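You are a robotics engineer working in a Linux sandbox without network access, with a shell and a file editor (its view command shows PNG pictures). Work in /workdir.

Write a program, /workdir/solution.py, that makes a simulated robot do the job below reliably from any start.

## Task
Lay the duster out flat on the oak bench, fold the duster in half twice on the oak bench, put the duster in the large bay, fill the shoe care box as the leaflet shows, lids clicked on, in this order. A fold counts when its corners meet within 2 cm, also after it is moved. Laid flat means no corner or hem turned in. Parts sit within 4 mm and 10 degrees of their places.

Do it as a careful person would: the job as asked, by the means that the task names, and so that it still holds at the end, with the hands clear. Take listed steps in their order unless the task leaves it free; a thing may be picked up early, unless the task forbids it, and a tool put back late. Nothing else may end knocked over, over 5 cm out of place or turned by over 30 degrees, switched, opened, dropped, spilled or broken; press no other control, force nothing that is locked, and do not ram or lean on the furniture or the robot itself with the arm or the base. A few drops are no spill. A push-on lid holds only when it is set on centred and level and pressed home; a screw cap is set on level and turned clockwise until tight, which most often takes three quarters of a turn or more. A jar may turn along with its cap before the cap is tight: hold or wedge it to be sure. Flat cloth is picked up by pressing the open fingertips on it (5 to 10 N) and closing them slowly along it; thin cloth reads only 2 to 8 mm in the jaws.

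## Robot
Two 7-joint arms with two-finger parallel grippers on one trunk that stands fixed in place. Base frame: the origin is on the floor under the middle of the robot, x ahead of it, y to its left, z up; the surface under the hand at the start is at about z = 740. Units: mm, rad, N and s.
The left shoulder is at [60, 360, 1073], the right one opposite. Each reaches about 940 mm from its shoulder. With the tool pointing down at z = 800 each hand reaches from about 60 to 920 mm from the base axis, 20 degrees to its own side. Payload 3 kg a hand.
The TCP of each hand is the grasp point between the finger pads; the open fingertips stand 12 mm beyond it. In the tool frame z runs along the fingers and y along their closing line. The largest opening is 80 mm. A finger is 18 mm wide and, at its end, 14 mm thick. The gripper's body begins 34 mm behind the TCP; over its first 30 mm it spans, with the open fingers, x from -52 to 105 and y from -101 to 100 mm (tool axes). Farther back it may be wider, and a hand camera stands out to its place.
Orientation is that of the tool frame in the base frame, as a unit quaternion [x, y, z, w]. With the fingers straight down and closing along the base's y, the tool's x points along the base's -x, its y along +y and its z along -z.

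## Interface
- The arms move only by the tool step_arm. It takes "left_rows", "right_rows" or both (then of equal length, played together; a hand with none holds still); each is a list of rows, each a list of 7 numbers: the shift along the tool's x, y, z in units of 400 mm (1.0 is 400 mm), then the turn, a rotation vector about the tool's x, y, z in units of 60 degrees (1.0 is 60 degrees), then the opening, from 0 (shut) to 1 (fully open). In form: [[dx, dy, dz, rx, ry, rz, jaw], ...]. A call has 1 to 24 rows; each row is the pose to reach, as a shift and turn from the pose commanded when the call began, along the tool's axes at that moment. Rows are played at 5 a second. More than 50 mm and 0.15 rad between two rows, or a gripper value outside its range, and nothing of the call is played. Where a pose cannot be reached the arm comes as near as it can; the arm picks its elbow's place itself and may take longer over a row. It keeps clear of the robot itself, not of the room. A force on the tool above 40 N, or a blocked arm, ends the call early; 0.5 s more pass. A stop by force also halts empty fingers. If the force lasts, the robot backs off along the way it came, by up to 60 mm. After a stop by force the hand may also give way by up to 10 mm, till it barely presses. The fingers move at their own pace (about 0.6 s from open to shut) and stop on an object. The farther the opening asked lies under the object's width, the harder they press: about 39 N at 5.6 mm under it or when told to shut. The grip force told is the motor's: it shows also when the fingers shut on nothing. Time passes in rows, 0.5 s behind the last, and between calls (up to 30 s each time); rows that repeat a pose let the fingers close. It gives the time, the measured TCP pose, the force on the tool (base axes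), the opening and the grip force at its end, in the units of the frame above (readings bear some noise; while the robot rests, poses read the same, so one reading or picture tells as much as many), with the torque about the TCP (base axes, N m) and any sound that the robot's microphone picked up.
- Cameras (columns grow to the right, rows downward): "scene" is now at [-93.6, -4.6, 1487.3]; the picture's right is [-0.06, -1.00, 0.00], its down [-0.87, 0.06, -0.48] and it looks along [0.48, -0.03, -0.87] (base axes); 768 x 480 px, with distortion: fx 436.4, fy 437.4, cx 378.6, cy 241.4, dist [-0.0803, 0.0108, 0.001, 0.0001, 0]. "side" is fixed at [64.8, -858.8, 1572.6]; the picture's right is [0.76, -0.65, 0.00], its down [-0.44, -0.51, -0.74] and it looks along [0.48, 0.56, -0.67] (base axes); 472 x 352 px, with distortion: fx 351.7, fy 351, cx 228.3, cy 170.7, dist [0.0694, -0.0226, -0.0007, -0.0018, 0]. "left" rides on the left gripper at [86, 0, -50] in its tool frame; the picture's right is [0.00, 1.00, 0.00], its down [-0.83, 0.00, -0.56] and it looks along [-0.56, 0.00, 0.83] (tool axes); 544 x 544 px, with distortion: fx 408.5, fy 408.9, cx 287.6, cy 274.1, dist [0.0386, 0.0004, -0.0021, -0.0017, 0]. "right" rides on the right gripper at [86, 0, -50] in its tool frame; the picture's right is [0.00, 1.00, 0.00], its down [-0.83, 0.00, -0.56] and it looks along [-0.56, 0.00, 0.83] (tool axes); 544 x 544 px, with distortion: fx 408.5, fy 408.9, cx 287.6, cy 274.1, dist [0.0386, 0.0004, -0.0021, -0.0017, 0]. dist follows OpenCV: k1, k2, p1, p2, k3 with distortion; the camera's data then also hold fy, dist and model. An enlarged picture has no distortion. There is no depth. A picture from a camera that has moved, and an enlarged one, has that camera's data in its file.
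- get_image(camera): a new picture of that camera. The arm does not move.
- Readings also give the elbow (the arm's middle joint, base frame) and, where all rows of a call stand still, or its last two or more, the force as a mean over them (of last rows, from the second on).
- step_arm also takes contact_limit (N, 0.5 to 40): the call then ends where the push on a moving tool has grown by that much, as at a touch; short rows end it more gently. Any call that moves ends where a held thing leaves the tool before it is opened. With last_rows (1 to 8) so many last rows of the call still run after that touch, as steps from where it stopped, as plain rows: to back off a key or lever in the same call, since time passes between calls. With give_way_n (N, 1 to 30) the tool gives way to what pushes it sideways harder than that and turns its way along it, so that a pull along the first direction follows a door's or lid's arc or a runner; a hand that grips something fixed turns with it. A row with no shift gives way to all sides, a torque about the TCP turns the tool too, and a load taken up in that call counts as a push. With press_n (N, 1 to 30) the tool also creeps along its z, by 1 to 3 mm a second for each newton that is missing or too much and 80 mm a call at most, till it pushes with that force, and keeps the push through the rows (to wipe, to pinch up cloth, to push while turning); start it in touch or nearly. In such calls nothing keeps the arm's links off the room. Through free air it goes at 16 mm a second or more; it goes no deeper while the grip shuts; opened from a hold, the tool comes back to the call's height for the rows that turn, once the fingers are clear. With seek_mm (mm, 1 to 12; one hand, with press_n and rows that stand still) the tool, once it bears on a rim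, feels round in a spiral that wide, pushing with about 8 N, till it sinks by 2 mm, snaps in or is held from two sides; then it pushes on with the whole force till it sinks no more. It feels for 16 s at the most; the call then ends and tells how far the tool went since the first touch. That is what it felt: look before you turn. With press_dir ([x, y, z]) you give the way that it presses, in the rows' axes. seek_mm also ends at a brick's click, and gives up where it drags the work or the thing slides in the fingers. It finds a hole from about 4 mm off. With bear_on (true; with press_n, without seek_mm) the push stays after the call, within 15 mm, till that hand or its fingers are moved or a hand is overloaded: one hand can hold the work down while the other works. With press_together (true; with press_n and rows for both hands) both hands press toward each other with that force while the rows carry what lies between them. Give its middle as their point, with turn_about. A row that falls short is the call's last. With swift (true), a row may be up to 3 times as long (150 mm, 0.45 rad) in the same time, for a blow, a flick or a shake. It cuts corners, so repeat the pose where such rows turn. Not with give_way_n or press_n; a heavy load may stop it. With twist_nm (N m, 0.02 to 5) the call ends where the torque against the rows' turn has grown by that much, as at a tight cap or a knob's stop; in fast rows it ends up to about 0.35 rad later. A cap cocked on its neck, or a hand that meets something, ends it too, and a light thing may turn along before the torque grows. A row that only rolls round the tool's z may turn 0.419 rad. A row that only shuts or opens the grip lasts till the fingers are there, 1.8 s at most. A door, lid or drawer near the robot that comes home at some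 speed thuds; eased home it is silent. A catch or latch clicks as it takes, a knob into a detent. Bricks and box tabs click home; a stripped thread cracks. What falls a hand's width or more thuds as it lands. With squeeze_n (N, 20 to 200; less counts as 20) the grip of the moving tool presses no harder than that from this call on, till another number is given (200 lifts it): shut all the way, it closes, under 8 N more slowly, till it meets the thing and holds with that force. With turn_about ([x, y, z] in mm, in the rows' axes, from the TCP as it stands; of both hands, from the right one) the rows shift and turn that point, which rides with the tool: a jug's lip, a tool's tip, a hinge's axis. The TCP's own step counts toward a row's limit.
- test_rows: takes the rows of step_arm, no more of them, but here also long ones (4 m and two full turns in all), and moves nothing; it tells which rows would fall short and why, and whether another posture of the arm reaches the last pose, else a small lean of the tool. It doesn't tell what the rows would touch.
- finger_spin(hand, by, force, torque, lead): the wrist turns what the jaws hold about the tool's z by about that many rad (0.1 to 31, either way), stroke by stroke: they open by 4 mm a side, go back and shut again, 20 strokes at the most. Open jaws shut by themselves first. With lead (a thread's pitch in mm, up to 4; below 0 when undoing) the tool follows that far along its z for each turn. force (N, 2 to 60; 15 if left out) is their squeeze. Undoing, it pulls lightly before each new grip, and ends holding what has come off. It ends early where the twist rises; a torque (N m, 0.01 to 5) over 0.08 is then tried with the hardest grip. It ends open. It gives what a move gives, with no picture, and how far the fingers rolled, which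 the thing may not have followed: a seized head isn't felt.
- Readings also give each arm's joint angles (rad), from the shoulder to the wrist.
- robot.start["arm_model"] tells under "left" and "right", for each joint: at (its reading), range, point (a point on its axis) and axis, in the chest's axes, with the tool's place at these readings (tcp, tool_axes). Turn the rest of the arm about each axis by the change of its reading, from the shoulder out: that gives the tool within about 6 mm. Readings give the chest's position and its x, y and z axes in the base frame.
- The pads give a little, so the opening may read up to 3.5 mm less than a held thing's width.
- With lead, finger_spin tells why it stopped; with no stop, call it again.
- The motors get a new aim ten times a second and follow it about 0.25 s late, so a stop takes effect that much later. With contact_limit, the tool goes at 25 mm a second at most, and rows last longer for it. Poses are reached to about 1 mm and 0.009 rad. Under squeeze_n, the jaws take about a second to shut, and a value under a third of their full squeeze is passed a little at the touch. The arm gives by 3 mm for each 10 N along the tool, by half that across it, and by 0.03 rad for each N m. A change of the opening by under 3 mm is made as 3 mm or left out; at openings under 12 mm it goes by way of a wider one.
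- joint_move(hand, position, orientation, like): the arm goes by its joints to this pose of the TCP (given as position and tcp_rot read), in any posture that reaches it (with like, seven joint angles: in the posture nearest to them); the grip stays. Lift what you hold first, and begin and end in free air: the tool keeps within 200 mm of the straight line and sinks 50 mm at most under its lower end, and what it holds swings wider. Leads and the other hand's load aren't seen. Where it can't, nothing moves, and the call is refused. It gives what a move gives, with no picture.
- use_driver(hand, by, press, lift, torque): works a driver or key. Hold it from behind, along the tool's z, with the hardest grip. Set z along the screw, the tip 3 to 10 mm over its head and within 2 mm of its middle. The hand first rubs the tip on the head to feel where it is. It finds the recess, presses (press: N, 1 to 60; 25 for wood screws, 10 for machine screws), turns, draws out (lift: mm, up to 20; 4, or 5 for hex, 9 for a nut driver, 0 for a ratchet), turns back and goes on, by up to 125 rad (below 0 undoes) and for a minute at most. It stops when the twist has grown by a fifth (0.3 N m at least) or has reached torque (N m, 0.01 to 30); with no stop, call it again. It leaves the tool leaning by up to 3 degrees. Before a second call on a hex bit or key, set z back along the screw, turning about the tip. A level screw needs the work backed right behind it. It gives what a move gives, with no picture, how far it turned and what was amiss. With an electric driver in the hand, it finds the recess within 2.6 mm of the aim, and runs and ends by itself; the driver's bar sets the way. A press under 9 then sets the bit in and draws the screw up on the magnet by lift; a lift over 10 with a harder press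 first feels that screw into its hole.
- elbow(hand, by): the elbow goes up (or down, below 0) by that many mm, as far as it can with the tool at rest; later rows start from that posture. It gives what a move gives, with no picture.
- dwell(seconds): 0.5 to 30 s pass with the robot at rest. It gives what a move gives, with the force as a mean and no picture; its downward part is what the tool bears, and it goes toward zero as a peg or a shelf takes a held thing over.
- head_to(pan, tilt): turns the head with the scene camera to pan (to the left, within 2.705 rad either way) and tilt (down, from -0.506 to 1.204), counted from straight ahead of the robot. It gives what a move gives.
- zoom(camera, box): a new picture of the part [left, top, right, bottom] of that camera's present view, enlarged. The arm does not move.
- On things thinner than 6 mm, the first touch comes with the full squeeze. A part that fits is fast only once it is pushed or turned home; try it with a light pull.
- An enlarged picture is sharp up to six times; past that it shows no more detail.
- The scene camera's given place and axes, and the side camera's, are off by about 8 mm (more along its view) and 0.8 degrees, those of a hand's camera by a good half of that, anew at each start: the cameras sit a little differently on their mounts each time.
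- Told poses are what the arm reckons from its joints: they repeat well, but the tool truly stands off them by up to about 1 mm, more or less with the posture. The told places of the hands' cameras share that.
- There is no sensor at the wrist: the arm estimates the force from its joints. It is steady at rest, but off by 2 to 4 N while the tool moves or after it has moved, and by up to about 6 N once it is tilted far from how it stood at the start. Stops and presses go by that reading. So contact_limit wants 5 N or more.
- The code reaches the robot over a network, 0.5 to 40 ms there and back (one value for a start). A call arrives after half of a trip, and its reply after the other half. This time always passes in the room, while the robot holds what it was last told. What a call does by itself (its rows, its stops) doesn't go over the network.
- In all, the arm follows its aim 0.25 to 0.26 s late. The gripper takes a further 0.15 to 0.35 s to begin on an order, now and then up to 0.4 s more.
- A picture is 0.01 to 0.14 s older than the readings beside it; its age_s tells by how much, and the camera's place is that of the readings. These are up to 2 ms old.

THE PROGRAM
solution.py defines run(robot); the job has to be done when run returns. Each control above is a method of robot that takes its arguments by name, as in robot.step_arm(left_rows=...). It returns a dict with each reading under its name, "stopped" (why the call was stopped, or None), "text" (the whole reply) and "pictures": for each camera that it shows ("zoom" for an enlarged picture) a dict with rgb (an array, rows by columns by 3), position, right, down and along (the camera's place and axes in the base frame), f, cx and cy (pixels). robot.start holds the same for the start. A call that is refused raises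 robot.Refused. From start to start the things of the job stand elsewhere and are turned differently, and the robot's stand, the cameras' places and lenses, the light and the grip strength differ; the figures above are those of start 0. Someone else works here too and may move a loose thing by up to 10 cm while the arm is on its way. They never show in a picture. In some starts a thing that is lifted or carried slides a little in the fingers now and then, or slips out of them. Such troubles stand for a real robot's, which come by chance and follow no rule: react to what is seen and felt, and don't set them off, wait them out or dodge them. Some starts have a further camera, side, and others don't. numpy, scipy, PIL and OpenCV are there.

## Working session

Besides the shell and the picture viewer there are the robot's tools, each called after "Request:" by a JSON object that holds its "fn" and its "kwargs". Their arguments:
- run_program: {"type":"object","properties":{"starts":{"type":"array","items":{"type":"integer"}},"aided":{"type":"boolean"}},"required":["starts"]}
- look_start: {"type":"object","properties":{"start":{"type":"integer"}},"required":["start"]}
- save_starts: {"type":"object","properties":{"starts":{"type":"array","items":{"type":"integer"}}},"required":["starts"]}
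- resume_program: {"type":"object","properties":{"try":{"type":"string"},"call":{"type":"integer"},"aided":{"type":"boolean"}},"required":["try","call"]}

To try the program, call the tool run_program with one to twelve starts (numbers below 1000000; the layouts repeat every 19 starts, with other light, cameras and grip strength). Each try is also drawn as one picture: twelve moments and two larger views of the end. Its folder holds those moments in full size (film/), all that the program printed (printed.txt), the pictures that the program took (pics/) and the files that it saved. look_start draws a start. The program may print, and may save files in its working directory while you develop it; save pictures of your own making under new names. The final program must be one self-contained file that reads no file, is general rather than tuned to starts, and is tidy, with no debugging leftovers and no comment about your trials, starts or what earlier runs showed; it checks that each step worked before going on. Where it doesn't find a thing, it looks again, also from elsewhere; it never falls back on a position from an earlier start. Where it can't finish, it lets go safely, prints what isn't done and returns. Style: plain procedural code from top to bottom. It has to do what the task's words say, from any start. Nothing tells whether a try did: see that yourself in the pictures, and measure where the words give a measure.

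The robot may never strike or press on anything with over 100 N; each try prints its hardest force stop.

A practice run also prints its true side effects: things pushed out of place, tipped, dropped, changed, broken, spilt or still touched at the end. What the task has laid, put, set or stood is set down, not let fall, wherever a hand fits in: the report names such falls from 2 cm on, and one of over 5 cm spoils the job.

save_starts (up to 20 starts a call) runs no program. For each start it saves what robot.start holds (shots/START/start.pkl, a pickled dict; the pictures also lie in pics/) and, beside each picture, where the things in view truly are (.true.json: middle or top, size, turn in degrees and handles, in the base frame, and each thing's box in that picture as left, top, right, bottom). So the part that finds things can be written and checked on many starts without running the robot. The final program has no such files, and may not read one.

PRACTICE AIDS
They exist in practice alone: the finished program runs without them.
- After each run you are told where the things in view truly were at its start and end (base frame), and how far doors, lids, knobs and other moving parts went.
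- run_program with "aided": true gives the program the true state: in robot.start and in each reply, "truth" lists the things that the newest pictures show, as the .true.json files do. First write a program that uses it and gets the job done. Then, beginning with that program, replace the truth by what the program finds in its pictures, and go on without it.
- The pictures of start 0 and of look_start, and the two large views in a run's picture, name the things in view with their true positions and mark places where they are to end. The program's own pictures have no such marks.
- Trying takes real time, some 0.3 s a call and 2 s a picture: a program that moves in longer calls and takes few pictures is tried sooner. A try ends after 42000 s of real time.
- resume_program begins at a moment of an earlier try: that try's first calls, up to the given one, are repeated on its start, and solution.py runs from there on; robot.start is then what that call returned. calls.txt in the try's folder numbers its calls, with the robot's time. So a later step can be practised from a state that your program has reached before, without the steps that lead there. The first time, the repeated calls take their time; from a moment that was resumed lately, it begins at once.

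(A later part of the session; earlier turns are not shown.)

Request:
{"fn": "run_program", "kwargs": {"starts": [456,457,458,459,460,461,462,463,465,467,468,471], "aided": true}}

```text
start 456: the program ran to its end; ended at 217 s after 144 calls; force stops 0; side effects: none; picture: runs/067_start456/film.png
truly, at the start (base frame, mm): duster middle [439.0, -38.0, 758.0], its own corners [[504.0, -127.0, 757.0], [449.0, -74.0, 741.0], [364.0, -21.0, 741.0], [402.0, -136.0, 746.0]], 27% lying open; oak bench top [645.0, -62.0, 740.0], turned -90.0 degrees; large bay top [488.0, -406.0, 748.0], turned -96.0 degrees; shoe care box middle [550.0, -412.0, 758.0], turned -96.0 degrees; polish tin middle [471.0, 247.0, 755.0], turned -94.0 degrees; polish tin middle [482.0, 397.0, 755.0], turned -94.0 degrees; polish tin middle [476.0, 322.0, 755.0], turned -94.0 degrees; polish dauber middle [692.0, 326.0, 790.0], turned -94.0 degrees; polish dauber middle [697.0, 386.0, 790.0], turned -94.0 degrees; shining brush middle [631.0, 270.0, 763.0], turned -94.0 degrees; polish lid middle [561.0, 316.0, 750.0], turned -94.0 degrees; polish lid middle [555.0, 241.0, 750.0], turned -94.0 degrees; polish lid middle [567.0, 390.0, 750.0], turned -94.0 degrees; polish tray middle [576.0, 315.0, 756.0], turned -94.0 degrees; shoe care leaflet middle [775.0, -62.0, 873.0], turned -90.0 degrees
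truly, at the end (base frame, mm): duster middle [486.0, -407.0, 752.0], its own corners [[418.0, -332.0, 751.0], [416.0, -342.0, 749.0], [420.0, -336.0, 753.0], [424.0, -332.0, 753.0]], 26% lying open; oak bench top [645.0, -62.0, 740.0], turned -90.0 degrees; large bay top [488.0, -406.0, 748.0], turned -96.0 degrees; shoe care box middle [550.0, -412.0, 758.0], turned -96.0 degrees; polish tin middle [471.0, 247.0, 755.0], turned -94.0 degrees; polish tin middle [482.0, 397.0, 755.0], turned -94.0 degrees; polish tin middle [476.0, 322.0, 755.0], turned -94.0 degrees; polish dauber middle [692.0, 326.0, 790.0], turned -94.0 degrees; polish dauber middle [697.0, 386.0, 790.0], turned -94.0 degrees; shining brush middle [631.0, 270.0, 763.0], turned -94.0 degrees; polish lid middle [561.0, 316.0, 750.0], turned -94.0 degrees; polish lid middle [555.0, 241.0, 750.0], turned -94.0 degrees; polish lid middle [567.0, 390.0, 750.0], turned -94.0 degrees; polish tray middle [576.0, 315.0, 756.0], turned -94.0 degrees; yellow t-shirt middle [742.0, 549.0, 772.0], its own corners (two of the hem, then the upper outer ends) [[821.0, 553.0, 741.0], [749.0, 545.0, 741.0], [693.0, 648.0, 741.0], [796.0, 472.0, 741.0]], the middle of its top edge [658.0, 572.0, 745.0], 20% lying open

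start 457: the program ran to its end; ended at 220 s after 152 calls; force stops 0; side effects: none; picture: runs/067_start457/film.png
truly, at the start (base frame, mm): duster middle [539.0, -138.0, 758.0], its own corners [[604.0, -227.0, 757.0], [549.0, -174.0, 741.0], [464.0, -121.0, 741.0], [502.0, -236.0, 746.0]], 27% lying open; oak bench top [745.0, -162.0, 740.0], turned -90.0 degrees; large bay top [546.0, -499.0, 748.0], turned -82.0 degrees; shoe care box middle [608.0, -490.0, 758.0], turned -82.0 degrees; polish tin middle [563.0, 116.0, 755.0], turned -91.0 degrees; polish tin middle [564.0, 266.0, 755.0], turned -91.0 degrees; polish tin middle [564.0, 191.0, 755.0], turned -91.0 degrees; polish dauber middle [779.0, 209.0, 790.0], turned -91.0 degrees; polish dauber middle [779.0, 269.0, 790.0], turned -91.0 degrees; shining brush middle [721.0, 149.0, 763.0], turned -91.0 degrees; polish lid middle [649.0, 190.0, 750.0], turned -91.0 degrees; polish lid middle [648.0, 115.0, 750.0], turned -91.0 degrees; polish lid middle [649.0, 265.0, 750.0], turned -91.0 degrees; polish tray middle [664.0, 190.0, 756.0], turned -91.0 degrees; shoe care leaflet middle [884.0, -172.0, 873.0], turned -92.0 degrees; yellow t-shirt middle [842.0, 449.0, 772.0], its own corners (two of the hem, then the upper outer ends) [[921.0, 453.0, 741.0], [849.0, 445.0, 741.0], [793.0, 548.0, 741.0], [897.0, 372.0, 741.0]], the middle of its top edge [758.0, 472.0, 745.0], 20% lying open
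truly, at the end (base frame, mm): duster middle [549.0, -503.0, 752.0], its own corners [[472.0, -442.0, 754.0], [471.0, -444.0, 749.0], [474.0, -441.0, 755.0], [479.0, -439.0, 755.0]], 26% lying open; oak bench top [745.0, -162.0, 740.0], turned -90.0 degrees; large bay top [546.0, -499.0, 748.0], turned -82.0 degrees; shoe care box middle [608.0, -490.0, 758.0], turned -82.0 degrees; polish tin middle [563.0, 116.0, 755.0], turned -91.0 degrees; polish tin middle [564.0, 266.0, 755.0], turned -91.0 degrees; polish tin middle [564.0, 191.0, 755.0], turned -91.0 degrees; polish dauber middle [779.0, 209.0, 790.0], turned -91.0 degrees; polish dauber middle [779.0, 269.0, 790.0], turned -91.0 degrees; shining brush middle [721.0, 149.0, 763.0], turned -91.0 degrees; polish lid middle [649.0, 190.0, 750.0], turned -91.0 degrees; polish lid middle [648.0, 115.0, 750.0], turned -91.0 degrees; polish lid middle [649.0, 265.0, 750.0], turned -91.0 degrees; polish tray middle [664.0, 190.0, 756.0], turned -91.0 degrees

start 458: the program ran to its end; ended at 215 s after 147 calls; force stops 0; side effects: none; picture: runs/067_start458/film.png
truly, at the start (base frame, mm): duster middle [539.0, 62.0, 758.0], its own corners [[604.0, -27.0, 757.0], [549.0, 26.0, 741.0], [464.0, 79.0, 741.0], [502.0, -36.0, 746.0]], 27% lying open; oak bench top [745.0, 38.0, 740.0], turned -90.0 degrees; large bay top [617.0, -260.0, 748.0], turned -98.0 degrees; shoe care box middle [679.0, -268.0, 758.0], turned -98.0 degrees; polish tin middle [560.0, 293.0, 755.0], turned -90.0 degrees; polish tin middle [560.0, 443.0, 755.0], turned -90.0 degrees; polish tin middle [560.0, 368.0, 755.0], turned -90.0 degrees; polish dauber middle [775.0, 388.0, 790.0], turned -90.0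 degrees; polish dauber middle [775.0, 448.0, 790.0], turned -90.0 degrees; shining brush middle [718.0, 328.0, 763.0], turned -90.0 degrees; polish lid middle [645.0, 368.0, 750.0], turned -90.0 degrees; polish lid middle [645.0, 293.0, 750.0], turned -90.0 degrees; polish lid middle [645.0, 443.0, 750.0], turned -90.0 degrees
truly, at the end (base frame, mm): duster middle [622.0, -255.0, 753.0], its own corners [[576.0, -166.0, 751.0], [573.0, -178.0, 749.0], [563.0, -180.0, 752.0], [574.0, -166.0, 752.0]], 27% lying open; oak bench top [745.0, 38.0, 740.0], turned -90.0 degrees; large bay top [617.0, -260.0, 748.0], turned -98.0 degrees; shoe care box middle [679.0, -268.0, 758.0], turned -98.0 degrees; polish tin middle [560.0, 293.0, 755.0], turned -90.0 degrees; polish tin middle [560.0, 443.0, 755.0], turned -90.0 degrees; polish tin middle [560.0, 368.0, 755.0], turned -90.0 degrees; polish dauber middle [775.0, 388.0, 790.0], turned -90.0 degrees; polish dauber middle [775.0, 448.0, 790.0], turned -90.0 degrees; shining brush middle [718.0, 328.0, 763.0], turned -90.0 degrees; polish lid middle [645.0, 368.0, 750.0], turned -90.0 degrees; polish lid middle [645.0, 293.0, 750.0], turned -90.0 degrees; polish lid middle [645.0, 443.0, 750.0], turned -90.0 degrees; polish tray middle [660.0, 368.0, 756.0], turned -90.0 degrees

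start 459: the program ran to its end; ended at 222 s after 147 calls; force stops 0; side effects: none; picture: runs/067_start459/film.png
truly, at the start (base frame, mm): duster middle [539.0, -38.0, 758.0], its own corners [[604.0, -127.0, 757.0], [549.0, -74.0, 741.0], [464.0, -21.0, 741.0], [502.0, -136.0, 746.0]], 27% lying open; oak bench top [745.0, -62.0, 740.0], turned -90.0 degrees; large bay top [568.0, -354.0, 748.0], turned -105.0 degrees; shoe care box middle [629.0, -370.0, 758.0], turned -105.0 degrees; polish tin middle [574.0, 218.0, 755.0], turned -91.0 degrees; polish tin middle [576.0, 368.0, 755.0], turned -91.0 degrees; polish tin middle [575.0, 293.0, 755.0], turned -91.0 degrees; polish dauber middle [790.0, 310.0, 790.0], turned -91.0 degrees; polish dauber middle [791.0, 370.0, 790.0], turned -91.0 degrees; shining brush middle [733.0, 251.0, 763.0], turned -91.0 degrees; polish lid middle [660.0, 292.0, 750.0], turned -91.0 degrees; polish lid middle [659.0, 217.0, 750.0], turned -91.0 degrees; polish lid middle [661.0, 367.0, 750.0], turned -91.0 degrees; polish tray middle [675.0, 292.0, 756.0], turned -91.0 degrees; shoe care leaflet middle [875.0, -62.0, 873.0], turned -90.0 degrees
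truly, at the end (base frame, mm): duster middle [569.0, -359.0, 752.0], its own corners [[523.0, -271.0, 750.0], [517.0, -278.0, 749.0], [522.0, -274.0, 760.0], [528.0, -271.0, 752.0]], 27% lying open; oak bench top [745.0, -62.0, 740.0], turned -90.0 degrees; large bay top [568.0, -354.0, 748.0], turned -105.0 degrees; shoe care box middle [629.0, -370.0, 758.0], turned -105.0 degrees; polish tin middle [574.0, 218.0, 755.0], turned -91.0 degrees; polish tin middle [576.0, 368.0, 755.0], turned -91.0 degrees; polish tin middle [575.0, 293.0, 755.0], turned -91.0 degrees; polish dauber middle [790.0, 310.0, 790.0], turned -91.0 degrees; polish dauber middle [791.0, 370.0, 790.0], turned -91.0 degrees; shining brush middle [733.0, 251.0, 763.0], turned -91.0 degrees; polish lid middle [660.0, 292.0, 750.0], turned -91.0 degrees; polish lid middle [659.0, 217.0, 750.0], turned -91.0 degrees; polish lid middle [661.0, 367.0, 750.0], turned -91.0 degrees; polish tray middle [675.0, 292.0, 756.0], turned -91.0 degrees

start 460: the program ran to its end; ended at 207 s after 140 calls; force stops 0; side effects: none; picture: runs/067_start460/film.png
truly, at the start (base frame, mm): duster middle [489.0, 12.0, 758.0], its own corners [[554.0, -77.0, 757.0], [499.0, -24.0, 741.0], [414.0, 29.0, 741.0], [452.0, -86.0, 746.0]], 27% lying open; oak bench top [695.0, -12.0, 740.0], turned -90.0 degrees; large bay top [536.0, -343.0, 748.0], turned -97.0 degrees; shoe care box middle [598.0, -350.0, 758.0], turned -97.0 degrees; polish tin middle [510.0, 244.0, 755.0], turned -90.0 degrees; polish tin middle [510.0, 394.0, 755.0], turned -90.0 degrees; polish tin middle [510.0, 319.0, 755.0], turned -90.0 degrees; polish dauber middle [725.0, 338.0, 790.0], turned -90.0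 degrees; polish dauber middle [725.0, 398.0, 790.0], turned -90.0 degrees; shining brush middle [668.0, 278.0, 763.0], turned -90.0 degrees; polish lid middle [595.0, 318.0, 750.0], turned -90.0 degrees; polish lid middle [595.0, 243.0, 750.0], turned -90.0 degrees; polish lid middle [595.0, 393.0, 750.0], turned -90.0 degrees; polish tray middle [610.0, 318.0, 756.0], turned -90.0 degrees; shoe care leaflet middle [825.0, -12.0, 873.0], turned -90.0 degrees
truly, at the end (base frame, mm): duster middle [537.0, -348.0, 752.0], its own corners [[474.0, -274.0, 751.0], [475.0, -275.0, 749.0], [477.0, -272.0, 754.0], [478.0, -272.0, 752.0]], 26% lying open; oak bench top [695.0, -12.0, 740.0], turned -90.0 degrees; large bay top [536.0, -343.0, 748.0], turned -97.0 degrees; shoe care box middle [598.0, -350.0, 758.0], turned -97.0 degrees; polish tin middle [510.0, 244.0, 755.0], turned -90.0 degrees; polish tin middle [510.0, 394.0, 755.0], turned -90.0 degrees; polish tin middle [510.0, 319.0, 755.0], turned -90.0 degrees; polish dauber middle [725.0, 338.0, 790.0], turned -90.0 degrees; polish dauber middle [725.0, 398.0, 790.0], turned -90.0 degrees; shining brush middle [668.0, 278.0, 763.0], turned -90.0 degrees; polish lid middle [595.0, 318.0, 750.0], turned -90.0 degrees; polish lid middle [595.0, 243.0, 750.0], turned -90.0 degrees; polish lid middle [595.0, 393.0, 750.0], turned -90.0 degrees; polish tray middle [610.0, 318.0, 756.0], turned -90.0 degrees

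start 461: the program ran to its end; ended at 300 s after 203 calls; force stops 0; side effects: none; picture: runs/067_start461/film.png
truly, at the start (base frame, mm): duster middle [489.0, 62.0, 758.0], its own corners [[554.0, -27.0, 757.0], [499.0, 26.0, 741.0], [414.0, 79.0, 741.0], [452.0, -36.0, 746.0]], 27% lying open; oak bench top [695.0, 38.0, 740.0], turned -90.0 degrees; large bay top [540.0, -304.0, 748.0], turned -97.0 degrees; shoe care box middle [602.0, -312.0, 758.0], turned -97.0 degrees; polish tin middle [507.0, 316.0, 755.0], turned -95.0 degrees; polish tin middle [520.0, 466.0, 755.0], turned -95.0 degrees; polish tin middle [513.0, 391.0, 755.0], turned -95.0 degrees; polish dauber middle [729.0, 392.0, 790.0], turned -95.0 degrees; polish dauber middle [735.0, 452.0, 790.0], turned -95.0 degrees; shining brush middle [667.0, 337.0, 763.0], turned -95.0 degrees; polish lid middle [598.0, 383.0, 750.0], turned -95.0 degrees; polish lid middle [592.0, 309.0, 750.0], turned -95.0 degrees; polish lid middle [605.0, 458.0, 750.0], turned -95.0 degrees; polish tray middle [613.0, 382.0, 756.0], turned -95.0 degrees; shoe care leaflet middle [825.0, 38.0, 873.0], turned -90.0 degrees
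truly, at the end (base frame, mm): duster middle [564.0, -80.0, 744.0], its own corners [[503.0, -8.0, 741.0], [493.0, -23.0, 741.0], [508.0, 6.0, 741.0], [511.0, 3.0, 741.0]], 28% lying open; oak bench top [695.0, 38.0, 740.0], turned -90.0 degrees; large bay top [540.0, -304.0, 748.0], turned -97.0 degrees; shoe care box middle [602.0, -312.0, 758.0], turned -97.0 degrees; polish tin middle [507.0, 316.0, 755.0], turned -95.0 degrees; polish tin middle [520.0, 466.0, 755.0], turned -95.0 degrees; polish tin middle [513.0, 391.0, 755.0], turned -95.0 degrees; polish dauber middle [729.0, 392.0, 790.0], turned -95.0 degrees; polish dauber middle [735.0, 452.0, 790.0], turned -95.0 degrees; shining brush middle [667.0, 337.0, 763.0], turned -95.0 degrees; polish lid middle [598.0, 383.0, 750.0], turned -95.0 degrees; polish lid middle [592.0, 309.0, 750.0], turned -95.0 degrees; polish lid middle [605.0, 458.0, 750.0], turned -95.0 degrees; polish tray middle [613.0, 382.0, 756.0], turned -95.0 degrees

start 462: the program ran to its end; ended at 310 s after 221 calls; force stops 1, the hardest at 40 N; side effects: none; picture: runs/067_start462/film.png
truly, at the start (base frame, mm): duster middle [439.0, 12.0, 758.0], its own corners [[504.0, -77.0, 757.0], [449.0, -24.0, 741.0], [364.0, 29.0, 741.0], [402.0, -86.0, 746.0]], 27% lying open; oak bench top [645.0, -12.0, 740.0], turned -90.0 degrees; large bay top [481.0, -314.0, 748.0], turned -121.0 degrees; shoe care box middle [535.0, -346.0, 758.0], turned -121.0 degrees; polish tin middle [474.0, 269.0, 755.0], turned -90.0 degrees; polish tin middle [473.0, 419.0, 755.0], turned -90.0 degrees; polish tin middle [473.0, 344.0, 755.0], turned -90.0 degrees; polish dauber middle [688.0, 366.0, 790.0],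 turned -90.0 degrees; polish dauber middle [688.0, 426.0, 790.0], turned -90.0 degrees; shining brush middle [632.0, 305.0, 763.0], turned -90.0 degrees; polish lid middle [558.0, 344.0, 750.0], turned -90.0 degrees; polish lid middle [559.0, 269.0, 750.0], turned -90.0 degrees; polish lid middle [558.0, 419.0, 750.0], turned -90.0 degrees; polish tray middle [573.0, 345.0, 756.0], turned -90.0 degrees; shoe care leaflet middle [775.0, -12.0, 873.0], turned -90.0 degrees
truly, at the end (base frame, mm): duster middle [570.0, -100.0, 743.0], its own corners [[532.0, -7.0, 742.0], [524.0, -15.0, 741.0], [524.0, -17.0, 749.0], [538.0, -7.0, 744.0]], 28% lying open; oak bench top [645.0, -12.0, 740.0], turned -90.0 degrees; large bay top [481.0, -314.0, 748.0], turned -121.0 degrees; shoe care box middle [535.0, -346.0, 758.0], turned -121.0 degrees; polish tin middle [474.0, 269.0, 755.0], turned -90.0 degrees; polish tin middle [473.0, 419.0, 755.0], turned -90.0 degrees; polish tin middle [473.0, 344.0, 755.0], turned -90.0 degrees; polish dauber middle [688.0, 366.0, 790.0], turned -90.0 degrees; polish dauber middle [688.0, 426.0, 790.0], turned -90.0 degrees; shining brush middle [632.0, 305.0, 763.0], turned -90.0 degrees; polish lid middle [558.0, 344.0, 750.0], turned -90.0 degrees; polish lid middle [559.0, 269.0, 750.0], turned -90.0 degrees; polish lid middle [558.0, 419.0, 750.0], turned -90.0 degrees; polish tray middle [573.0, 345.0, 756.0], turned -90.0 degrees; yellow t-shirt middle [742.0, 599.0, 772.0], its own corners (two of the hem, then the upper outer ends) [[821.0, 603.0, 741.0], [749.0, 595.0, 741.0], [693.0, 698.0, 741.0], [796.0, 522.0, 741.0]], the middle of its top edge [658.0, 622.0, 745.0], 20% lying open

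start 463: the program ran to its end; ended at 220 s after 149 calls; force stops 0; side effects: none; picture: runs/067_start463/film.png
truly, at the start (base frame, mm): duster middle [439.0, -38.0, 758.0], its own corners [[504.0, -127.0, 757.0], [449.0, -74.0, 741.0], [364.0, -21.0, 741.0], [402.0, -136.0, 746.0]], 27% lying open; oak bench top [645.0, -62.0, 740.0], turned -90.0 degrees; large bay top [466.0, -317.0, 748.0], turned -117.0 degrees; shoe care box middle [522.0, -345.0, 758.0], turned -117.0 degrees; polish tin middle [493.0, 231.0, 755.0], turned -91.0 degrees; polish tin middle [494.0, 381.0, 755.0], turned -91.0 degrees; polish tin middle [493.0, 306.0, 755.0], turned -91.0 degrees; polish dauber middle [709.0, 324.0, 790.0], turned -91.0 degrees; polish dauber middle [709.0, 384.0, 790.0], turned -91.0 degrees; shining brush middle [651.0, 264.0, 763.0], turned -91.0 degrees; polish lid middle [578.0, 305.0, 750.0], turned -91.0 degrees; polish lid middle [578.0, 230.0, 750.0], turned -91.0 degrees; polish lid middle [579.0, 380.0, 750.0], turned -91.0 degrees; polish tray middle [593.0, 305.0, 756.0], turned -91.0 degrees; shoe care leaflet middle [781.0, -58.0, 873.0], turned -90.0 degrees; yellow t-shirt middle [742.0, 549.0, 772.0], its own corners (two of the hem, then the upper outer ends) [[821.0, 553.0, 741.0], [749.0, 545.0, 741.0], [693.0, 648.0, 741.0], [796.0, 472.0, 741.0]], the middle of its top edge [658.0, 572.0, 745.0], 20% lying open
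truly, at the end (base frame, mm): duster middle [471.0, -304.0, 751.0], its own corners [[441.0, -209.0, 752.0], [436.0, -212.0, 749.0], [436.0, -214.0, 753.0], [447.0, -211.0, 754.0]], 27% lying open; oak bench top [645.0, -62.0, 740.0], turned -90.0 degrees; large bay top [466.0, -317.0, 748.0], turned -117.0 degrees; shoe care box middle [522.0, -345.0, 758.0], turned -117.0 degrees; polish tin middle [493.0, 231.0, 755.0], turned -91.0 degrees; polish tin middle [494.0, 381.0, 755.0], turned -91.0 degrees; polish tin middle [493.0, 306.0, 755.0], turned -91.0 degrees; polish dauber middle [709.0, 324.0, 790.0], turned -91.0 degrees; polish dauber middle [709.0, 384.0, 790.0], turned -91.0 degrees; shining brush middle [651.0, 264.0, 763.0], turned -91.0 degrees; polish lid middle [578.0, 305.0, 750.0], turned -91.0 degrees; polish lid middle [578.0, 230.0, 750.0], turned -91.0 degrees; polish lid middle [579.0, 380.0, 750.0], turned -91.0 degrees; polish tray middle [593.0, 305.0, 756.0], turned -91.0 degrees; yellow t-shirt middle [742.0, 549.0, 772.0], its own corners (two of the hem, then the upper outer ends) [[821.0, 553.0, 741.0], [749.0, 545.0, 741.0], [693.0, 648.0, 741.0], [796.0, 472.0, 741.0]], the middle of its top edge [658.0, 572.0, 745.0], 20% lying open

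start 465: the program ran to its end; ended at 209 s after 142 calls; force stops 0; side effects: none; picture: runs/067_start465/film.png
truly, at the start (base frame, mm): duster middle [489.0, 62.0, 758.0], its own corners [[554.0, -27.0, 757.0], [499.0, 26.0, 741.0], [414.0, 79.0, 741.0], [452.0, -36.0, 746.0]], 27% lying open; oak bench top [695.0, 38.0, 740.0], turned -90.0 degrees; large bay top [555.0, -264.0, 748.0], turned -121.0 degrees; shoe care box middle [609.0, -296.0, 758.0], turned -121.0 degrees; polish tin middle [538.0, 334.0, 755.0], turned -93.0 degrees; polish tin middle [546.0, 484.0, 755.0], turned -93.0 degrees; polish tin middle [542.0, 409.0, 755.0], turned -93.0 degrees; polish dauber middle [758.0, 418.0, 790.0], turned -93.0 degrees; polish dauber middle [761.0, 478.0, 790.0], turned -93.0 degrees; shining brush middle [698.0, 361.0, 763.0], turned -93.0 degrees; polish lid middle [627.0, 405.0, 750.0], turned -93.0 degrees; polish lid middle [623.0, 330.0, 750.0], turned -93.0 degrees; polish lid middle [631.0, 480.0, 750.0], turned -93.0 degrees; polish tray middle [642.0, 404.0, 756.0], turned -93.0 degrees; shoe care leaflet middle [835.0, 43.0, 873.0], turned -90.0 degrees
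truly, at the end (base frame, mm): duster middle [555.0, -269.0, 752.0], its own corners [[526.0, -174.0, 750.0], [528.0, -176.0, 749.0], [532.0, -176.0, 754.0], [534.0, -174.0, 752.0]], 27% lying open; oak bench top [695.0, 38.0, 740.0], turned -90.0 degrees; large bay top [555.0, -264.0, 748.0], turned -121.0 degrees; shoe care box middle [609.0, -296.0, 758.0], turned -121.0 degrees; polish tin middle [538.0, 334.0, 755.0], turned -93.0 degrees; polish tin middle [546.0, 484.0, 755.0], turned -93.0 degrees; polish tin middle [542.0, 409.0, 755.0], turned -93.0 degrees; polish dauber middle [758.0, 418.0, 790.0], turned -93.0 degrees; polish dauber middle [761.0, 478.0, 790.0], turned -93.0 degrees; shining brush middle [698.0, 361.0, 763.0], turned -93.0 degrees; polish lid middle [627.0, 405.0, 750.0], turned -93.0 degrees; polish lid middle [623.0, 330.0, 750.0], turned -93.0 degrees; polish lid middle [631.0, 480.0, 750.0], turned -93.0 degrees; polish tray middle [642.0, 404.0, 756.0], turned -93.0 degrees

start 467: the program ran to its end; ended at 94 s after 65 calls; force stops 0; side effects: none; picture: runs/067_start467/film.png
truly, at the start (base frame, mm): duster middle [439.0, -88.0, 758.0], its own corners [[504.0, -177.0, 757.0], [449.0, -124.0, 741.0], [364.0, -71.0, 741.0], [402.0, -186.0, 746.0]], 27% lying open; oak bench top [645.0, -112.0, 740.0], turned -90.0 degrees; large bay top [478.0, -354.0, 748.0], turned -117.0 degrees; shoe care box middle [534.0, -382.0, 758.0], turned -117.0 degrees; polish tin middle [478.0, 170.0, 755.0], turned -87.0 degrees; polish tin middle [470.0, 319.0, 755.0], turned -87.0 degrees; polish tin middle [474.0, 245.0, 755.0], turned -87.0 degrees; polish dauber middle [688.0, 276.0, 790.0], turned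 -87.0 degrees; polish dauber middle [685.0, 336.0, 790.0], turned -87.0 degrees; shining brush middle [634.0, 213.0, 763.0], turned -87.0 degrees; polish lid middle [559.0, 249.0, 750.0], turned -87.0 degrees; polish lid middle [563.0, 174.0, 750.0], turned -87.0 degrees; polish lid middle [555.0, 324.0, 750.0], turned -87.0 degrees; polish tray middle [574.0, 250.0, 756.0], turned -87.0 degrees; shoe care leaflet middle [775.0, -112.0, 873.0], turned -90.0 degrees
truly, at the end (base frame, mm): duster middle [431.0, -56.0, 741.0], its own corners [[575.0, 90.0, 741.0], [287.0, 85.0, 741.0], [287.0, -208.0, 747.0], [580.0, -195.0, 741.0]], 99% lying open; oak bench top [645.0, -112.0, 740.0], turned -90.0 degrees; large bay top [478.0, -354.0, 748.0], turned -117.0 degrees; shoe care box middle [534.0, -382.0, 758.0], turned -117.0 degrees; polish tin middle [478.0, 170.0, 755.0], turned -87.0 degrees; polish tin middle [470.0, 319.0, 755.0], turned -87.0 degrees; polish tin middle [474.0, 245.0, 755.0], turned -87.0 degrees; polish dauber middle [688.0, 276.0, 790.0], turned -87.0 degrees; polish dauber middle [685.0, 336.0, 790.0], turned -87.0 degrees; shining brush middle [634.0, 213.0, 763.0], turned -87.0 degrees; polish lid middle [559.0, 249.0, 750.0], turned -87.0 degrees; polish lid middle [563.0, 174.0, 750.0], turned -87.0 degrees; polish lid middle [555.0, 324.0, 750.0], turned -87.0 degrees; polish tray middle [574.0, 250.0, 756.0], turned -87.0 degrees

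start 468: the program ran to its end; ended at 264 s after 162 calls; force stops 0; side effects: none; picture: runs/067_start468/film.png
truly, at the start (base frame, mm): duster middle [439.0, -138.0, 758.0], its own corners [[504.0, -227.0, 757.0], [449.0, -174.0, 741.0], [364.0, -121.0, 741.0], [402.0, -236.0, 746.0]], 27% lying open; oak bench top [645.0, -162.0, 740.0], turned -90.0 degrees; large bay top [458.0, -450.0, 748.0], turned -115.0 degrees; shoe care box middle [515.0, -475.0, 758.0], turned -115.0 degrees; polish tin middle [458.0, 122.0, 755.0], turned -94.0 degrees; polish tin middle [469.0, 272.0, 755.0], turned -94.0 degrees; polish tin middle [464.0, 197.0, 755.0], turned -94.0 degrees; polish dauber middle [680.0, 201.0, 790.0], turned -94.0 degrees; polish dauber middle [684.0, 261.0, 790.0], turned -94.0 degrees; shining brush middle [618.0, 145.0, 763.0], turned -94.0 degrees; polish lid middle [549.0, 190.0, 750.0], turned -94.0 degrees; polish lid middle [543.0, 116.0, 750.0], turned -94.0 degrees; polish lid middle [554.0, 265.0, 750.0], turned -94.0 degrees; polish tray middle [563.0, 189.0, 756.0], turned -94.0 degrees; shoe care leaflet middle [788.0, -174.0, 873.0], turned -92.0 degrees
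truly, at the end (base frame, mm): duster middle [553.0, -241.0, 743.0], its own corners [[519.0, -149.0, 741.0], [515.0, -154.0, 741.0], [509.0, -154.0, 748.0], [521.0, -147.0, 743.0]], 28% lying open; oak bench top [645.0, -162.0, 740.0], turned -90.0 degrees; large bay top [458.0, -450.0, 748.0], turned -115.0 degrees; shoe care box middle [515.0, -475.0, 758.0], turned -115.0 degrees; polish tin middle [458.0, 122.0, 755.0], turned -94.0 degrees; polish tin middle [469.0, 272.0, 755.0], turned -94.0 degrees; polish tin middle [464.0, 197.0, 755.0], turned -94.0 degrees; polish dauber middle [680.0, 201.0, 790.0], turned -94.0 degrees; polish dauber middle [684.0, 261.0, 790.0], turned -94.0 degrees; shining brush middle [618.0, 145.0, 763.0], turned -94.0 degrees; polish lid middle [549.0, 190.0, 750.0], turned -94.0 degrees; polish lid middle [543.0, 116.0, 750.0], turned -94.0 degrees; polish lid middle [554.0, 265.0, 750.0], turned -94.0 degrees; yellow t-shirt middle [742.0, 449.0, 772.0], its own corners (two of the hem, then the upper outer ends) [[821.0, 453.0, 741.0], [749.0, 445.0, 741.0], [693.0, 548.0, 741.0], [797.0, 372.0, 741.0]], the middle of its top edge [658.0, 472.0, 745.0], 20% lying open; polish tray middle [563.0, 189.0, 756.0], turned -94.0 degrees

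start 471: the program ran to its end; ended at 227 s after 146 calls; force stops 0; side effects: none; picture: runs/067_start471/film.png
truly, at the start (base frame, mm): duster middle [589.0, 12.0, 758.0], its own corners [[654.0, -77.0, 757.0], [599.0, -24.0, 741.0], [514.0, 29.0, 741.0], [552.0, -86.0, 746.0]], 27% lying open; oak bench top [795.0, -12.0, 740.0], turned -90.0 degrees; large bay top [605.0, -251.0, 748.0], turned -112.0 degrees; shoe care box middle [663.0, -274.0, 758.0], turned -112.0 degrees; polish tin middle [608.0, 294.0, 755.0], turned -98.0 degrees; polish tin middle [629.0, 443.0, 755.0], turned -98.0 degrees; polish tin middle [619.0, 369.0, 755.0], turned -98.0 degrees; polish dauber middle [835.0, 358.0, 790.0], turned -98.0 degrees; polish dauber middle [843.0, 418.0, 790.0], turned -98.0 degrees; shining brush middle [770.0, 307.0, 763.0], turned -98.0 degrees; polish lid middle [703.0, 357.0, 750.0], turned -98.0 degrees; polish lid middle [693.0, 282.0, 750.0], turned -98.0 degrees; polish lid middle [714.0, 431.0, 750.0], turned -98.0 degrees; polish tray middle [718.0, 355.0, 756.0], turned -98.0 degrees
truly, at the end (base frame, mm): duster middle [607.0, -257.0, 752.0], its own corners [[568.0, -167.0, 752.0], [563.0, -171.0, 749.0], [565.0, -168.0, 752.0], [571.0, -167.0, 753.0]], 26% lying open; oak bench top [795.0, -12.0, 740.0], turned -90.0 degrees; large bay top [605.0, -251.0, 748.0], turned -112.0 degrees; shoe care box middle [663.0, -274.0, 758.0], turned -112.0 degrees; polish tin middle [608.0, 294.0, 755.0], turned -98.0 degrees; polish tin middle [629.0, 443.0, 755.0], turned -98.0 degrees; polish tin middle [619.0, 369.0, 755.0], turned -98.0 degrees; polish dauber middle [835.0, 358.0, 790.0], turned -98.0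 degrees; polish dauber middle [843.0, 418.0, 790.0], turned -98.0 degrees; shining brush middle [770.0, 307.0, 763.0], turned -98.0 degrees; polish lid middle [703.0, 357.0, 750.0], turned -98.0 degrees; polish lid middle [693.0, 282.0, 750.0], turned -98.0 degrees; polish lid middle [714.0, 431.0, 750.0], turned -98.0 degrees; polish tray middle [718.0, 355.0, 756.0], turned -98.0 degrees
```

```bash
cd /workdir; python3 tmp/f5.py 067 | head -12; for d in runs/067_start* ; do echo $d; grep -E ' F |FOLD1|SPREAD|crest|pinched \[\[right|PRINT|trouble' $d/log.txt | cut -d' ' -f2- | cut -c1-110 | sed 's/F //; s/top //; s/bottom //' | awk '/^(arc|open|wiped)/{printf "%s | ", $0; next} {print}' | tail -14; done
```

```text
456 L [-3, 7, 12] R [-1, -2, 1] e 0.60 yaw 1 open ('3.5', '4.7') | bench 23 [[-17, -8], [-5, 0], [2, 6]] skew -7.0 | bay 13 [[7, 7], [1, 2], [-1, 0]] 3.9
457 L [6, 9, 12] R [5, -10, 0] e 0.07 yaw -1 open ('4.0', '3.8') | bench 19 [[-9, -4], [-2, 0], [4, 9]] skew -6.5 | bay 11 [[7, 3], [3, 2], [-2, -2]] 3.6
458 L [2, 10, 12] R [-2, 0, 1] e 3.7 yaw 0 open ('3.9', '4.6') | bench 14 [[-13, 0], [0, -7], [0, -3]] skew 5.0 | bay 19 [[1, -1], [-16, -4], [0, 1]] 2.1
459 L [3, 5, 13] R [-8, 14, 3] e -0.84 yaw 0 open ('4.4', '4.6') | bench 23 [[-14, -9], [3, 2], [3, 6]] skew -8.5 | bay 13 [[6, 5], [-6, -2], [-2, -1]] 6.3
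460 L [3, 8, 12] R [-3, 0, 2] e 1.6 yaw 0 open ('3.8', '4.5') | bench 13 [[-4, 1], [6, 4], [8, 5]] skew -4.0 | bay 6 [[3, 0], [-4, -1], [-6, -1]] 3.8
465 L [3, 13, 15] R [0, 2, 2] e 2.3 yaw 1 open ('3.8', '4.8') | bench 14 [[-6, 2], [3, 8], [6, 9]] skew -7.5 | bay 8 [[5, 1], [-2, -2], [-2, -2]] 3.6
468 L [7, 13, 13] R [1, 1, 2] e 0.51 yaw 0 open ('3.9', '4.8') | bench 14 [[-6, -2], [-8, -8], [3, 0]] skew 3.0 | bay 15 [[0, 0], [-1, 1], [0, 1]] 1.0
471 L [-1, 4, 13] R [-3, -3, 1] e 1.4 yaw 0 open ('4.2', '4.3') | bench 21 [[-14, -10], [-6, -6], [2, 4]] skew -4.0 | bay 10 [[8, 7], [4, 4], [-1, -1]] 5.2
rows 1 Lx Ly Rx Ry; cols Tx Ty Bx By 2x 2y
[[-24.66 -24.26  -9.58   3.08   0.53  18.48]
 [  1.09   0.44   0.5   -0.49   0.3   -0.36]
 [  1.1    1.94   0.59  -0.15   0.2   -1.17]
runs/067_start456
pinched [[right,[421.3,-122.6,753.8],2.3]]
arc left [0,10,8] [34,8,1] | arc right [1,-14,25] [28,-14,1] | open left [16,6,19] [34,10,1] | open right [29,-15,3] [28,-15,1] | wiped left [33,6,1] [35,10,0] | wiped right [32,-15,1] [29,-14,0] | FOLD1 L[-7,-2,12] R[2,-1,1][741,741] [[146,293,149,296],5,-1]
FOLD1 L[-3,7,12] R[-1,-2,1][741,741] [[293,146,298,149],4,1]
SPREAD 23/23[[-17,-8,-1],[-5,0,2],[2,6,1]] z742 [[153,151,162,150],6,182]
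SPREAD 23/23[[-16,-6,-1],[-5,1,2],[3,7,1]] z742 [[149,161,155,142],9,83]
on crest 757.3 0.30
pinched [[right,[503.8,-237.1,761.3],3.9]]
crest [T[61,127,1],3[53,143,2],2[47,144,3],B[54,137,4]]
bay SPREAD 13/13[[-10,-1,-2],[-4,2,2],[1,6,2]] z751 [-81.3,-85.9] [76.7,93.1]
runs/067_start457
pinched [[right,[563.7,-224.1,753.9],2.4]]
arc left [0,13,8] [35,9,2] | arc right [0,-8,20] [31,-11,1] | open left [14,13,19] [35,9,2] | open right [37,-3,1] [30,-11,1] | wiped left [30,15,1] [35,9,0] | wiped right [43,-3,1] [31,-11,0] | FOLD1 L[-9,7,12] R[10,6,0][741,741] [[139,294,154,295],7,6]
FOLD1 L[6,9,12] R[6,-11,0][741,741] [[294,145,301,147],8,-1]
FOLD1 L[6,9,12] R[5,-10,0][741,741] [[292,146,303,148],8,-1]
SPREAD 19/18[[-9,-4,-2],[-2,0,1],[4,9,1]] z743 [[156,146,161,149],6,181]
SPREAD 18/18[[-9,-3,-2],[-1,1,1],[4,10,1]] z743 [[152,160,157,149],6,97]
on crest 757.1 -0.30
pinched [[right,[521.1,-337.3,757.8],3.6]]
crest [T[91,110,1],3[88,120,2],2[79,124,4],B[87,118,4]]
bay SPREAD 11/9[[-2,-1,-5],[1,2,1],[2,7,1]] z754 [-74.1,-84.6] [89.2,73.9]
runs/067_start458
pinched [[right,[543.9,-20.7,753.1],2.3]]
arc left [0,10,8] [34,8,2] | arc right [0,-10,25] [28,-10,1] | open left [14,10,19] [35,8,2] | open right [29,-12,4] [28,-9,1] | wiped left [32,11,1] [35,8,0] | wiped right [30,-12,1] [29,-9,0] | FOLD1 L[-9,2,12] R[0,-3,1][741,741] [[148,295,155,296],13,0]
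FOLD1 L[2,10,12] R[-2,0,1][741,741] [[290,146,310,150],13,0]
SPREAD 14/14[[-13,0,-1],[0,-7,1],[0,-3,0]] z742 [[162,149,161,146],9,177]
SPREAD 13/13[[-13,-1,0],[-1,-6,1],[0,-3,1]] z741 [[144,159,148,156],5,83]
on crest 756.7 0.60
pinched [[right,[639.2,-87.0,756.9],2.1]]
crest [T[49,132,1],3[46,144,2],2[50,144,2],B[54,140,3]]
bay SPREAD 19/19[[-12,-1,-2],[-16,-11,1],[0,-2,1]] z751 [-79.7,-103.1] [123.7,96.5]
bay SPREAD 19/19[[-12,-1,-2],[-16,-11,1],[0,-2,1]] z751 [-79.7,-102.4] [105.6,96.3]
bay SPREAD 19/19[[-12,-1,-2],[-16,-11,1],[0,-2,1]] z751 [-74.0,-97.1] [84.4,88.9]
runs/067_start459
pinched [[right,[568.1,-121.3,754.0],2.5]]
arc left [0,10,8] [31,5,1] | arc right [0,-10,24] [28,-8,1] | open left [14,6,20] [31,5,1] | open right [10,-17,4] [26,-8,1] | wiped left [34,7,1] [32,5,0] | wiped right [18,-15,2] [32,-7,0] | FOLD1 L[-5,4,13] R[-13,-9,3][741,741] [[125,287,167,301],8,2]
FOLD1 L[3,5,13] R[-8,14,3][741,741] [[290,149,301,142],10,0]
SPREAD 23/22[[-14,-9,0],[3,2,11],[3,6,1]] z741 [[156,152,162,150],9,183]
SPREAD 22/22[[-14,-8,0],[1,1,10],[3,5,1]] z741 [[148,168,151,149],10,73]
on crest 757.0 -2.1
pinched [[right,[612.1,-188.3,759.4],6.3]]
crest [T[42,136,1],3[30,147,1],2[24,148,2],B[28,147,11]]
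bay SPREAD 13/13[[-8,-4,-1],[-3,0,10],[1,5,2]] z750 [-75.4,-102.7] [106.9,97.0]
bay SPREAD 13/13[[-8,-4,-1],[-3,0,10],[1,5,2]] z750 [-76.1,-102.5] [106.1,96.7]
bay SPREAD 13/13[[-8,-4,-1],[-3,0,10],[1,5,2]] z750 [-72.9,-84.5] [78.4,80.5]
runs/067_start460
pinched [[right,[491.3,-78.2,754.2],2.6]]
arc left [0,12,10] [34,8,1] | arc right [-1,-12,26] [28,-11,1] | open left [16,12,18] [34,9,1] | open right [29,-10,2] [30,-8,1] | wiped left [31,13,2] [34,9,1] | wiped right [31,-11,1] [32,-9,0] | FOLD1 L[-9,4,12] R[0,-2,2][741,741] [[146,293,154,295],6,0]
FOLD1 L[3,8,12] R[-3,0,2][741,741] [[294,145,301,150],8,0]
SPREAD 13/13[[-4,1,-1],[6,4,3],[8,5,2]] z742 [[157,147,158,148],4,179]
SPREAD 13/13[[-4,0,-1],[5,3,3],[8,5,2]] z742 [[147,149,151,146],12,84]
on crest 757.1 1.4
pinched [[right,[551.0,-180.4,757.5],3.8]]
crest [T[54,129,1],3[54,133,2],2[49,139,4],B[51,137,5]]
bay SPREAD 6/4[[-1,1,-2],[2,3,3],[2,4,1]] z751 [-75.7,-85.3] [80.2,69.3]
runs/067_start461
pinched [[right,[560.7,-138.8,756.3],0.00]]
on crest 756.4 1.3
pinched [[right,[560.7,-138.8,756.6],0.00]]
on crest 756.7 -0.20
pinched [[right,[561.2,-136.0,757.1],0.00]]
SPREAD 33/33[[-16,-9,0],[14,4,0],[12,7,0]] z741 [[144,165,164,154],12,85]
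on crest 756.9 0.10
pinched [[right,[559.8,-139.7,757.1],0.00]]
on crest 756.7 -0.20
pinched [[right,[560.0,-138.3,757.3],0.00]]
on crest 757.3 0.20
pinched [[right,[560.6,-137.1,757.2],0.00]]
SPREAD 33/33[[-16,-9,0],[14,4,0],[12,7,0]] z741 [[145,165,163,154],12,85]
PRINT Stopped the folded duster could not be picked up
runs/067_start462
pinched [[right,[546.1,-161.9,756.8],0.00]]
on crest 757.4 1.5
pinched [[right,[548.2,-156.9,757.0],0.00]]
on crest 757.5 0.70
pinched [[right,[548.7,-155.3,757.0],0.00]]
SPREAD 17/16[[-10,-4,-1],[-11,-3,7],[2,6,2]] z742 [[148,163,164,147],6,68]
on crest 757.1 1.0
pinched [[right,[548.6,-159.4,757.0],0.00]]
on crest 756.9 1.5
pinched [[right,[548.6,-156.6,756.6],0.00]]
on crest 757.3 -0.10
pinched [[right,[550.8,-151.6,757.5],0.00]]
SPREAD 18/17[[-10,-5,-1],[-12,-4,7],[2,6,2]] z742 [[148,163,164,147],6,69]
PRINT Stopped the folded duster could not be picked up
runs/067_start463
pinched [[right,[432.0,-128.8,753.4],2.5]]
arc left [0,11,9] [32,10,1] | arc right [0,-6,23] [35,-7,1] | open left [15,10,19] [32,10,1] | open right [37,-6,1] [35,-7,1] | wiped left [32,11,1] [32,10,0] | wiped right [42,-8,1] [36,-7,0] | FOLD1 L[-6,1,12] R[5,-1,0][741,741] [[150,291,151,296],8,2]
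FOLD1 L[2,5,12] R[0,-5,0][741,741] [[290,146,303,149],6,12]
FOLD1 L[1,6,12] R[0,-5,0][741,741] [[291,147,302,147],6,3]
SPREAD 21/21[[-11,-6,-2],[-6,-3,1],[3,9,1]] z743 [[152,149,165,148],7,181]
SPREAD 22/21[[-11,-7,-2],[-5,-3,1],[3,10,1]] z743 [[149,165,157,145],8,61]
on crest 756.8 1.3
pinched [[right,[540.8,-168.6,758.8],4.3]]
crest [T[2,152,1],3[-9,158,3],2[-18,157,4],B[-3,155,4]]
PRINT Stopped the duster slipped or caught
runs/067_start465
pinched [[right,[466.1,-23.9,753.4],2.4]]
arc left [0,12,8] [38,9,1] | arc right [0,-14,19] [14,-15,1] | open left [12,11,21] [38,8,1] | open right [15,-14,3] [16,-14,1] | wiped left [32,12,1] [38,9,1] | wiped right [16,-12,3] [17,-13,1] | FOLD1 L[-12,2,15] R[-1,1,2][741,741] [[147,295,149,294],4,-3]
FOLD1 L[3,13,15] R[0,2,2][741,741] [[296,146,302,150],9,1]
SPREAD 14/14[[-6,2,-1],[3,8,4],[6,9,2]] z742 [[155,149,158,149],5,182]
SPREAD 13/13[[-5,2,-1],[3,8,5],[6,8,2]] z742 [[146,151,149,148],7,70]
on crest 757.5 -1.0
pinched [[right,[607.1,-105.8,758.0],3.6]]
crest [T[23,138,1],3[23,144,2],2[13,146,4],B[15,143,6]]
bay SPREAD 8/8[[-1,3,-1],[1,6,4],[4,7,2]] z750 [-75.8,-81.9] [81.1,68.1]
runs/067_start467
pinched [[right,[469.3,-169.7,753.6],2.4]]
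PRINT Stopped something is in the way of the fingers
runs/067_start468
pinched [[right,[441.5,-225.0,754.2],2.4]]
arc left [0,13,7] [37,7,1] | arc right [0,-11,22] [40,-12,1] | open left [16,14,17] [37,7,1] | open right [38,-11,6] [40,-12,1] | wiped left [31,14,1] [38,7,0] | wiped right [42,-11,1] [42,-13,1] | FOLD1 L[-12,6,12] R[0,2,2][741,741] [[147,299,148,297],4,0]
FOLD1 L[7,13,13] R[1,1,2][741,741] [[301,147,300,148],7,0]
FOLD1 L[7,13,13] R[1,1,2][741,741] [[297,148,305,145],8,0]
SPREAD 14/14[[-6,-2,-1],[-8,-8,5],[3,0,1]] z742 [[155,156,158,147],9,181]
SPREAD 15/14[[-6,-2,-1],[-9,-7,6],[3,1,1]] z742 [[147,156,159,145],9,65]
on crest 757.1 -0.30
pinched [[right,[525.3,-297.3,756.8],1.0]]
crest [T[10,144,1],3[6,149,1],2[4,151,3],B[16,144,8]]
bay SPREAD 15/14[[-6,-2,0],[-9,-7,7],[3,1,2]] z741 [-85.0,146.5] [69.4,270.9]
bay SPREAD 15/14[[-6,-2,0],[-9,-7,7],[3,1,2]] z741 [-84.6,146.4] [69.3,272.1]
bay SPREAD 15/14[[-6,-2,0],[-9,-7,7],[3,1,2]] z741 [-72.3,137.0] [73.2,274.3]
PRINT Stopped the duster does not lie inside the bay
runs/067_start471
pinched [[right,[617.0,-68.8,754.0],2.5]]
arc left [0,10,9] [32,6,3] | arc right [0,-6,23] [20,-12,1] | open left [16,3,21] [33,4,2] | open right [26,-15,3] [22,-13,1] | wiped left [35,4,1] [33,4,0] | wiped right [26,-16,1] [22,-13,0] | FOLD1 L[-4,0,13] R[4,-3,0][741,741] [[148,297,157,293],8,1]
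FOLD1 L[-1,4,13] R[-3,-3,1][741,741] [[294,145,299,150],9,0]
SPREAD 21/21[[-14,-10,0],[-6,-6,2],[2,4,2]] z741 [[156,151,167,147],9,179]
SPREAD 22/22[[-15,-10,0],[-7,-6,3],[2,3,2]] z741 [[149,167,153,142],12,67]
on crest 757.1 -1.0
pinched [[right,[661.6,-93.1,756.9],5.2]]
crest [T[24,138,1],3[10,148,1],2[5,149,3],B[17,144,3]]
bay SPREAD 10/9[[-6,-3,-3],[-2,-2,0],[1,3,1]] z752 [-74.6,-100.0] [107.5,77.0]
bay SPREAD 10/9[[-6,-3,-3],[-2,-2,0],[1,3,1]] z752 [-78.3,-99.7] [108.2,101.5]
bay SPREAD 10/9[[-6,-3,-3],[-2,-2,0],[1,3,1]] z752 [-70.2,-83.6] [83.2,71.6]
```

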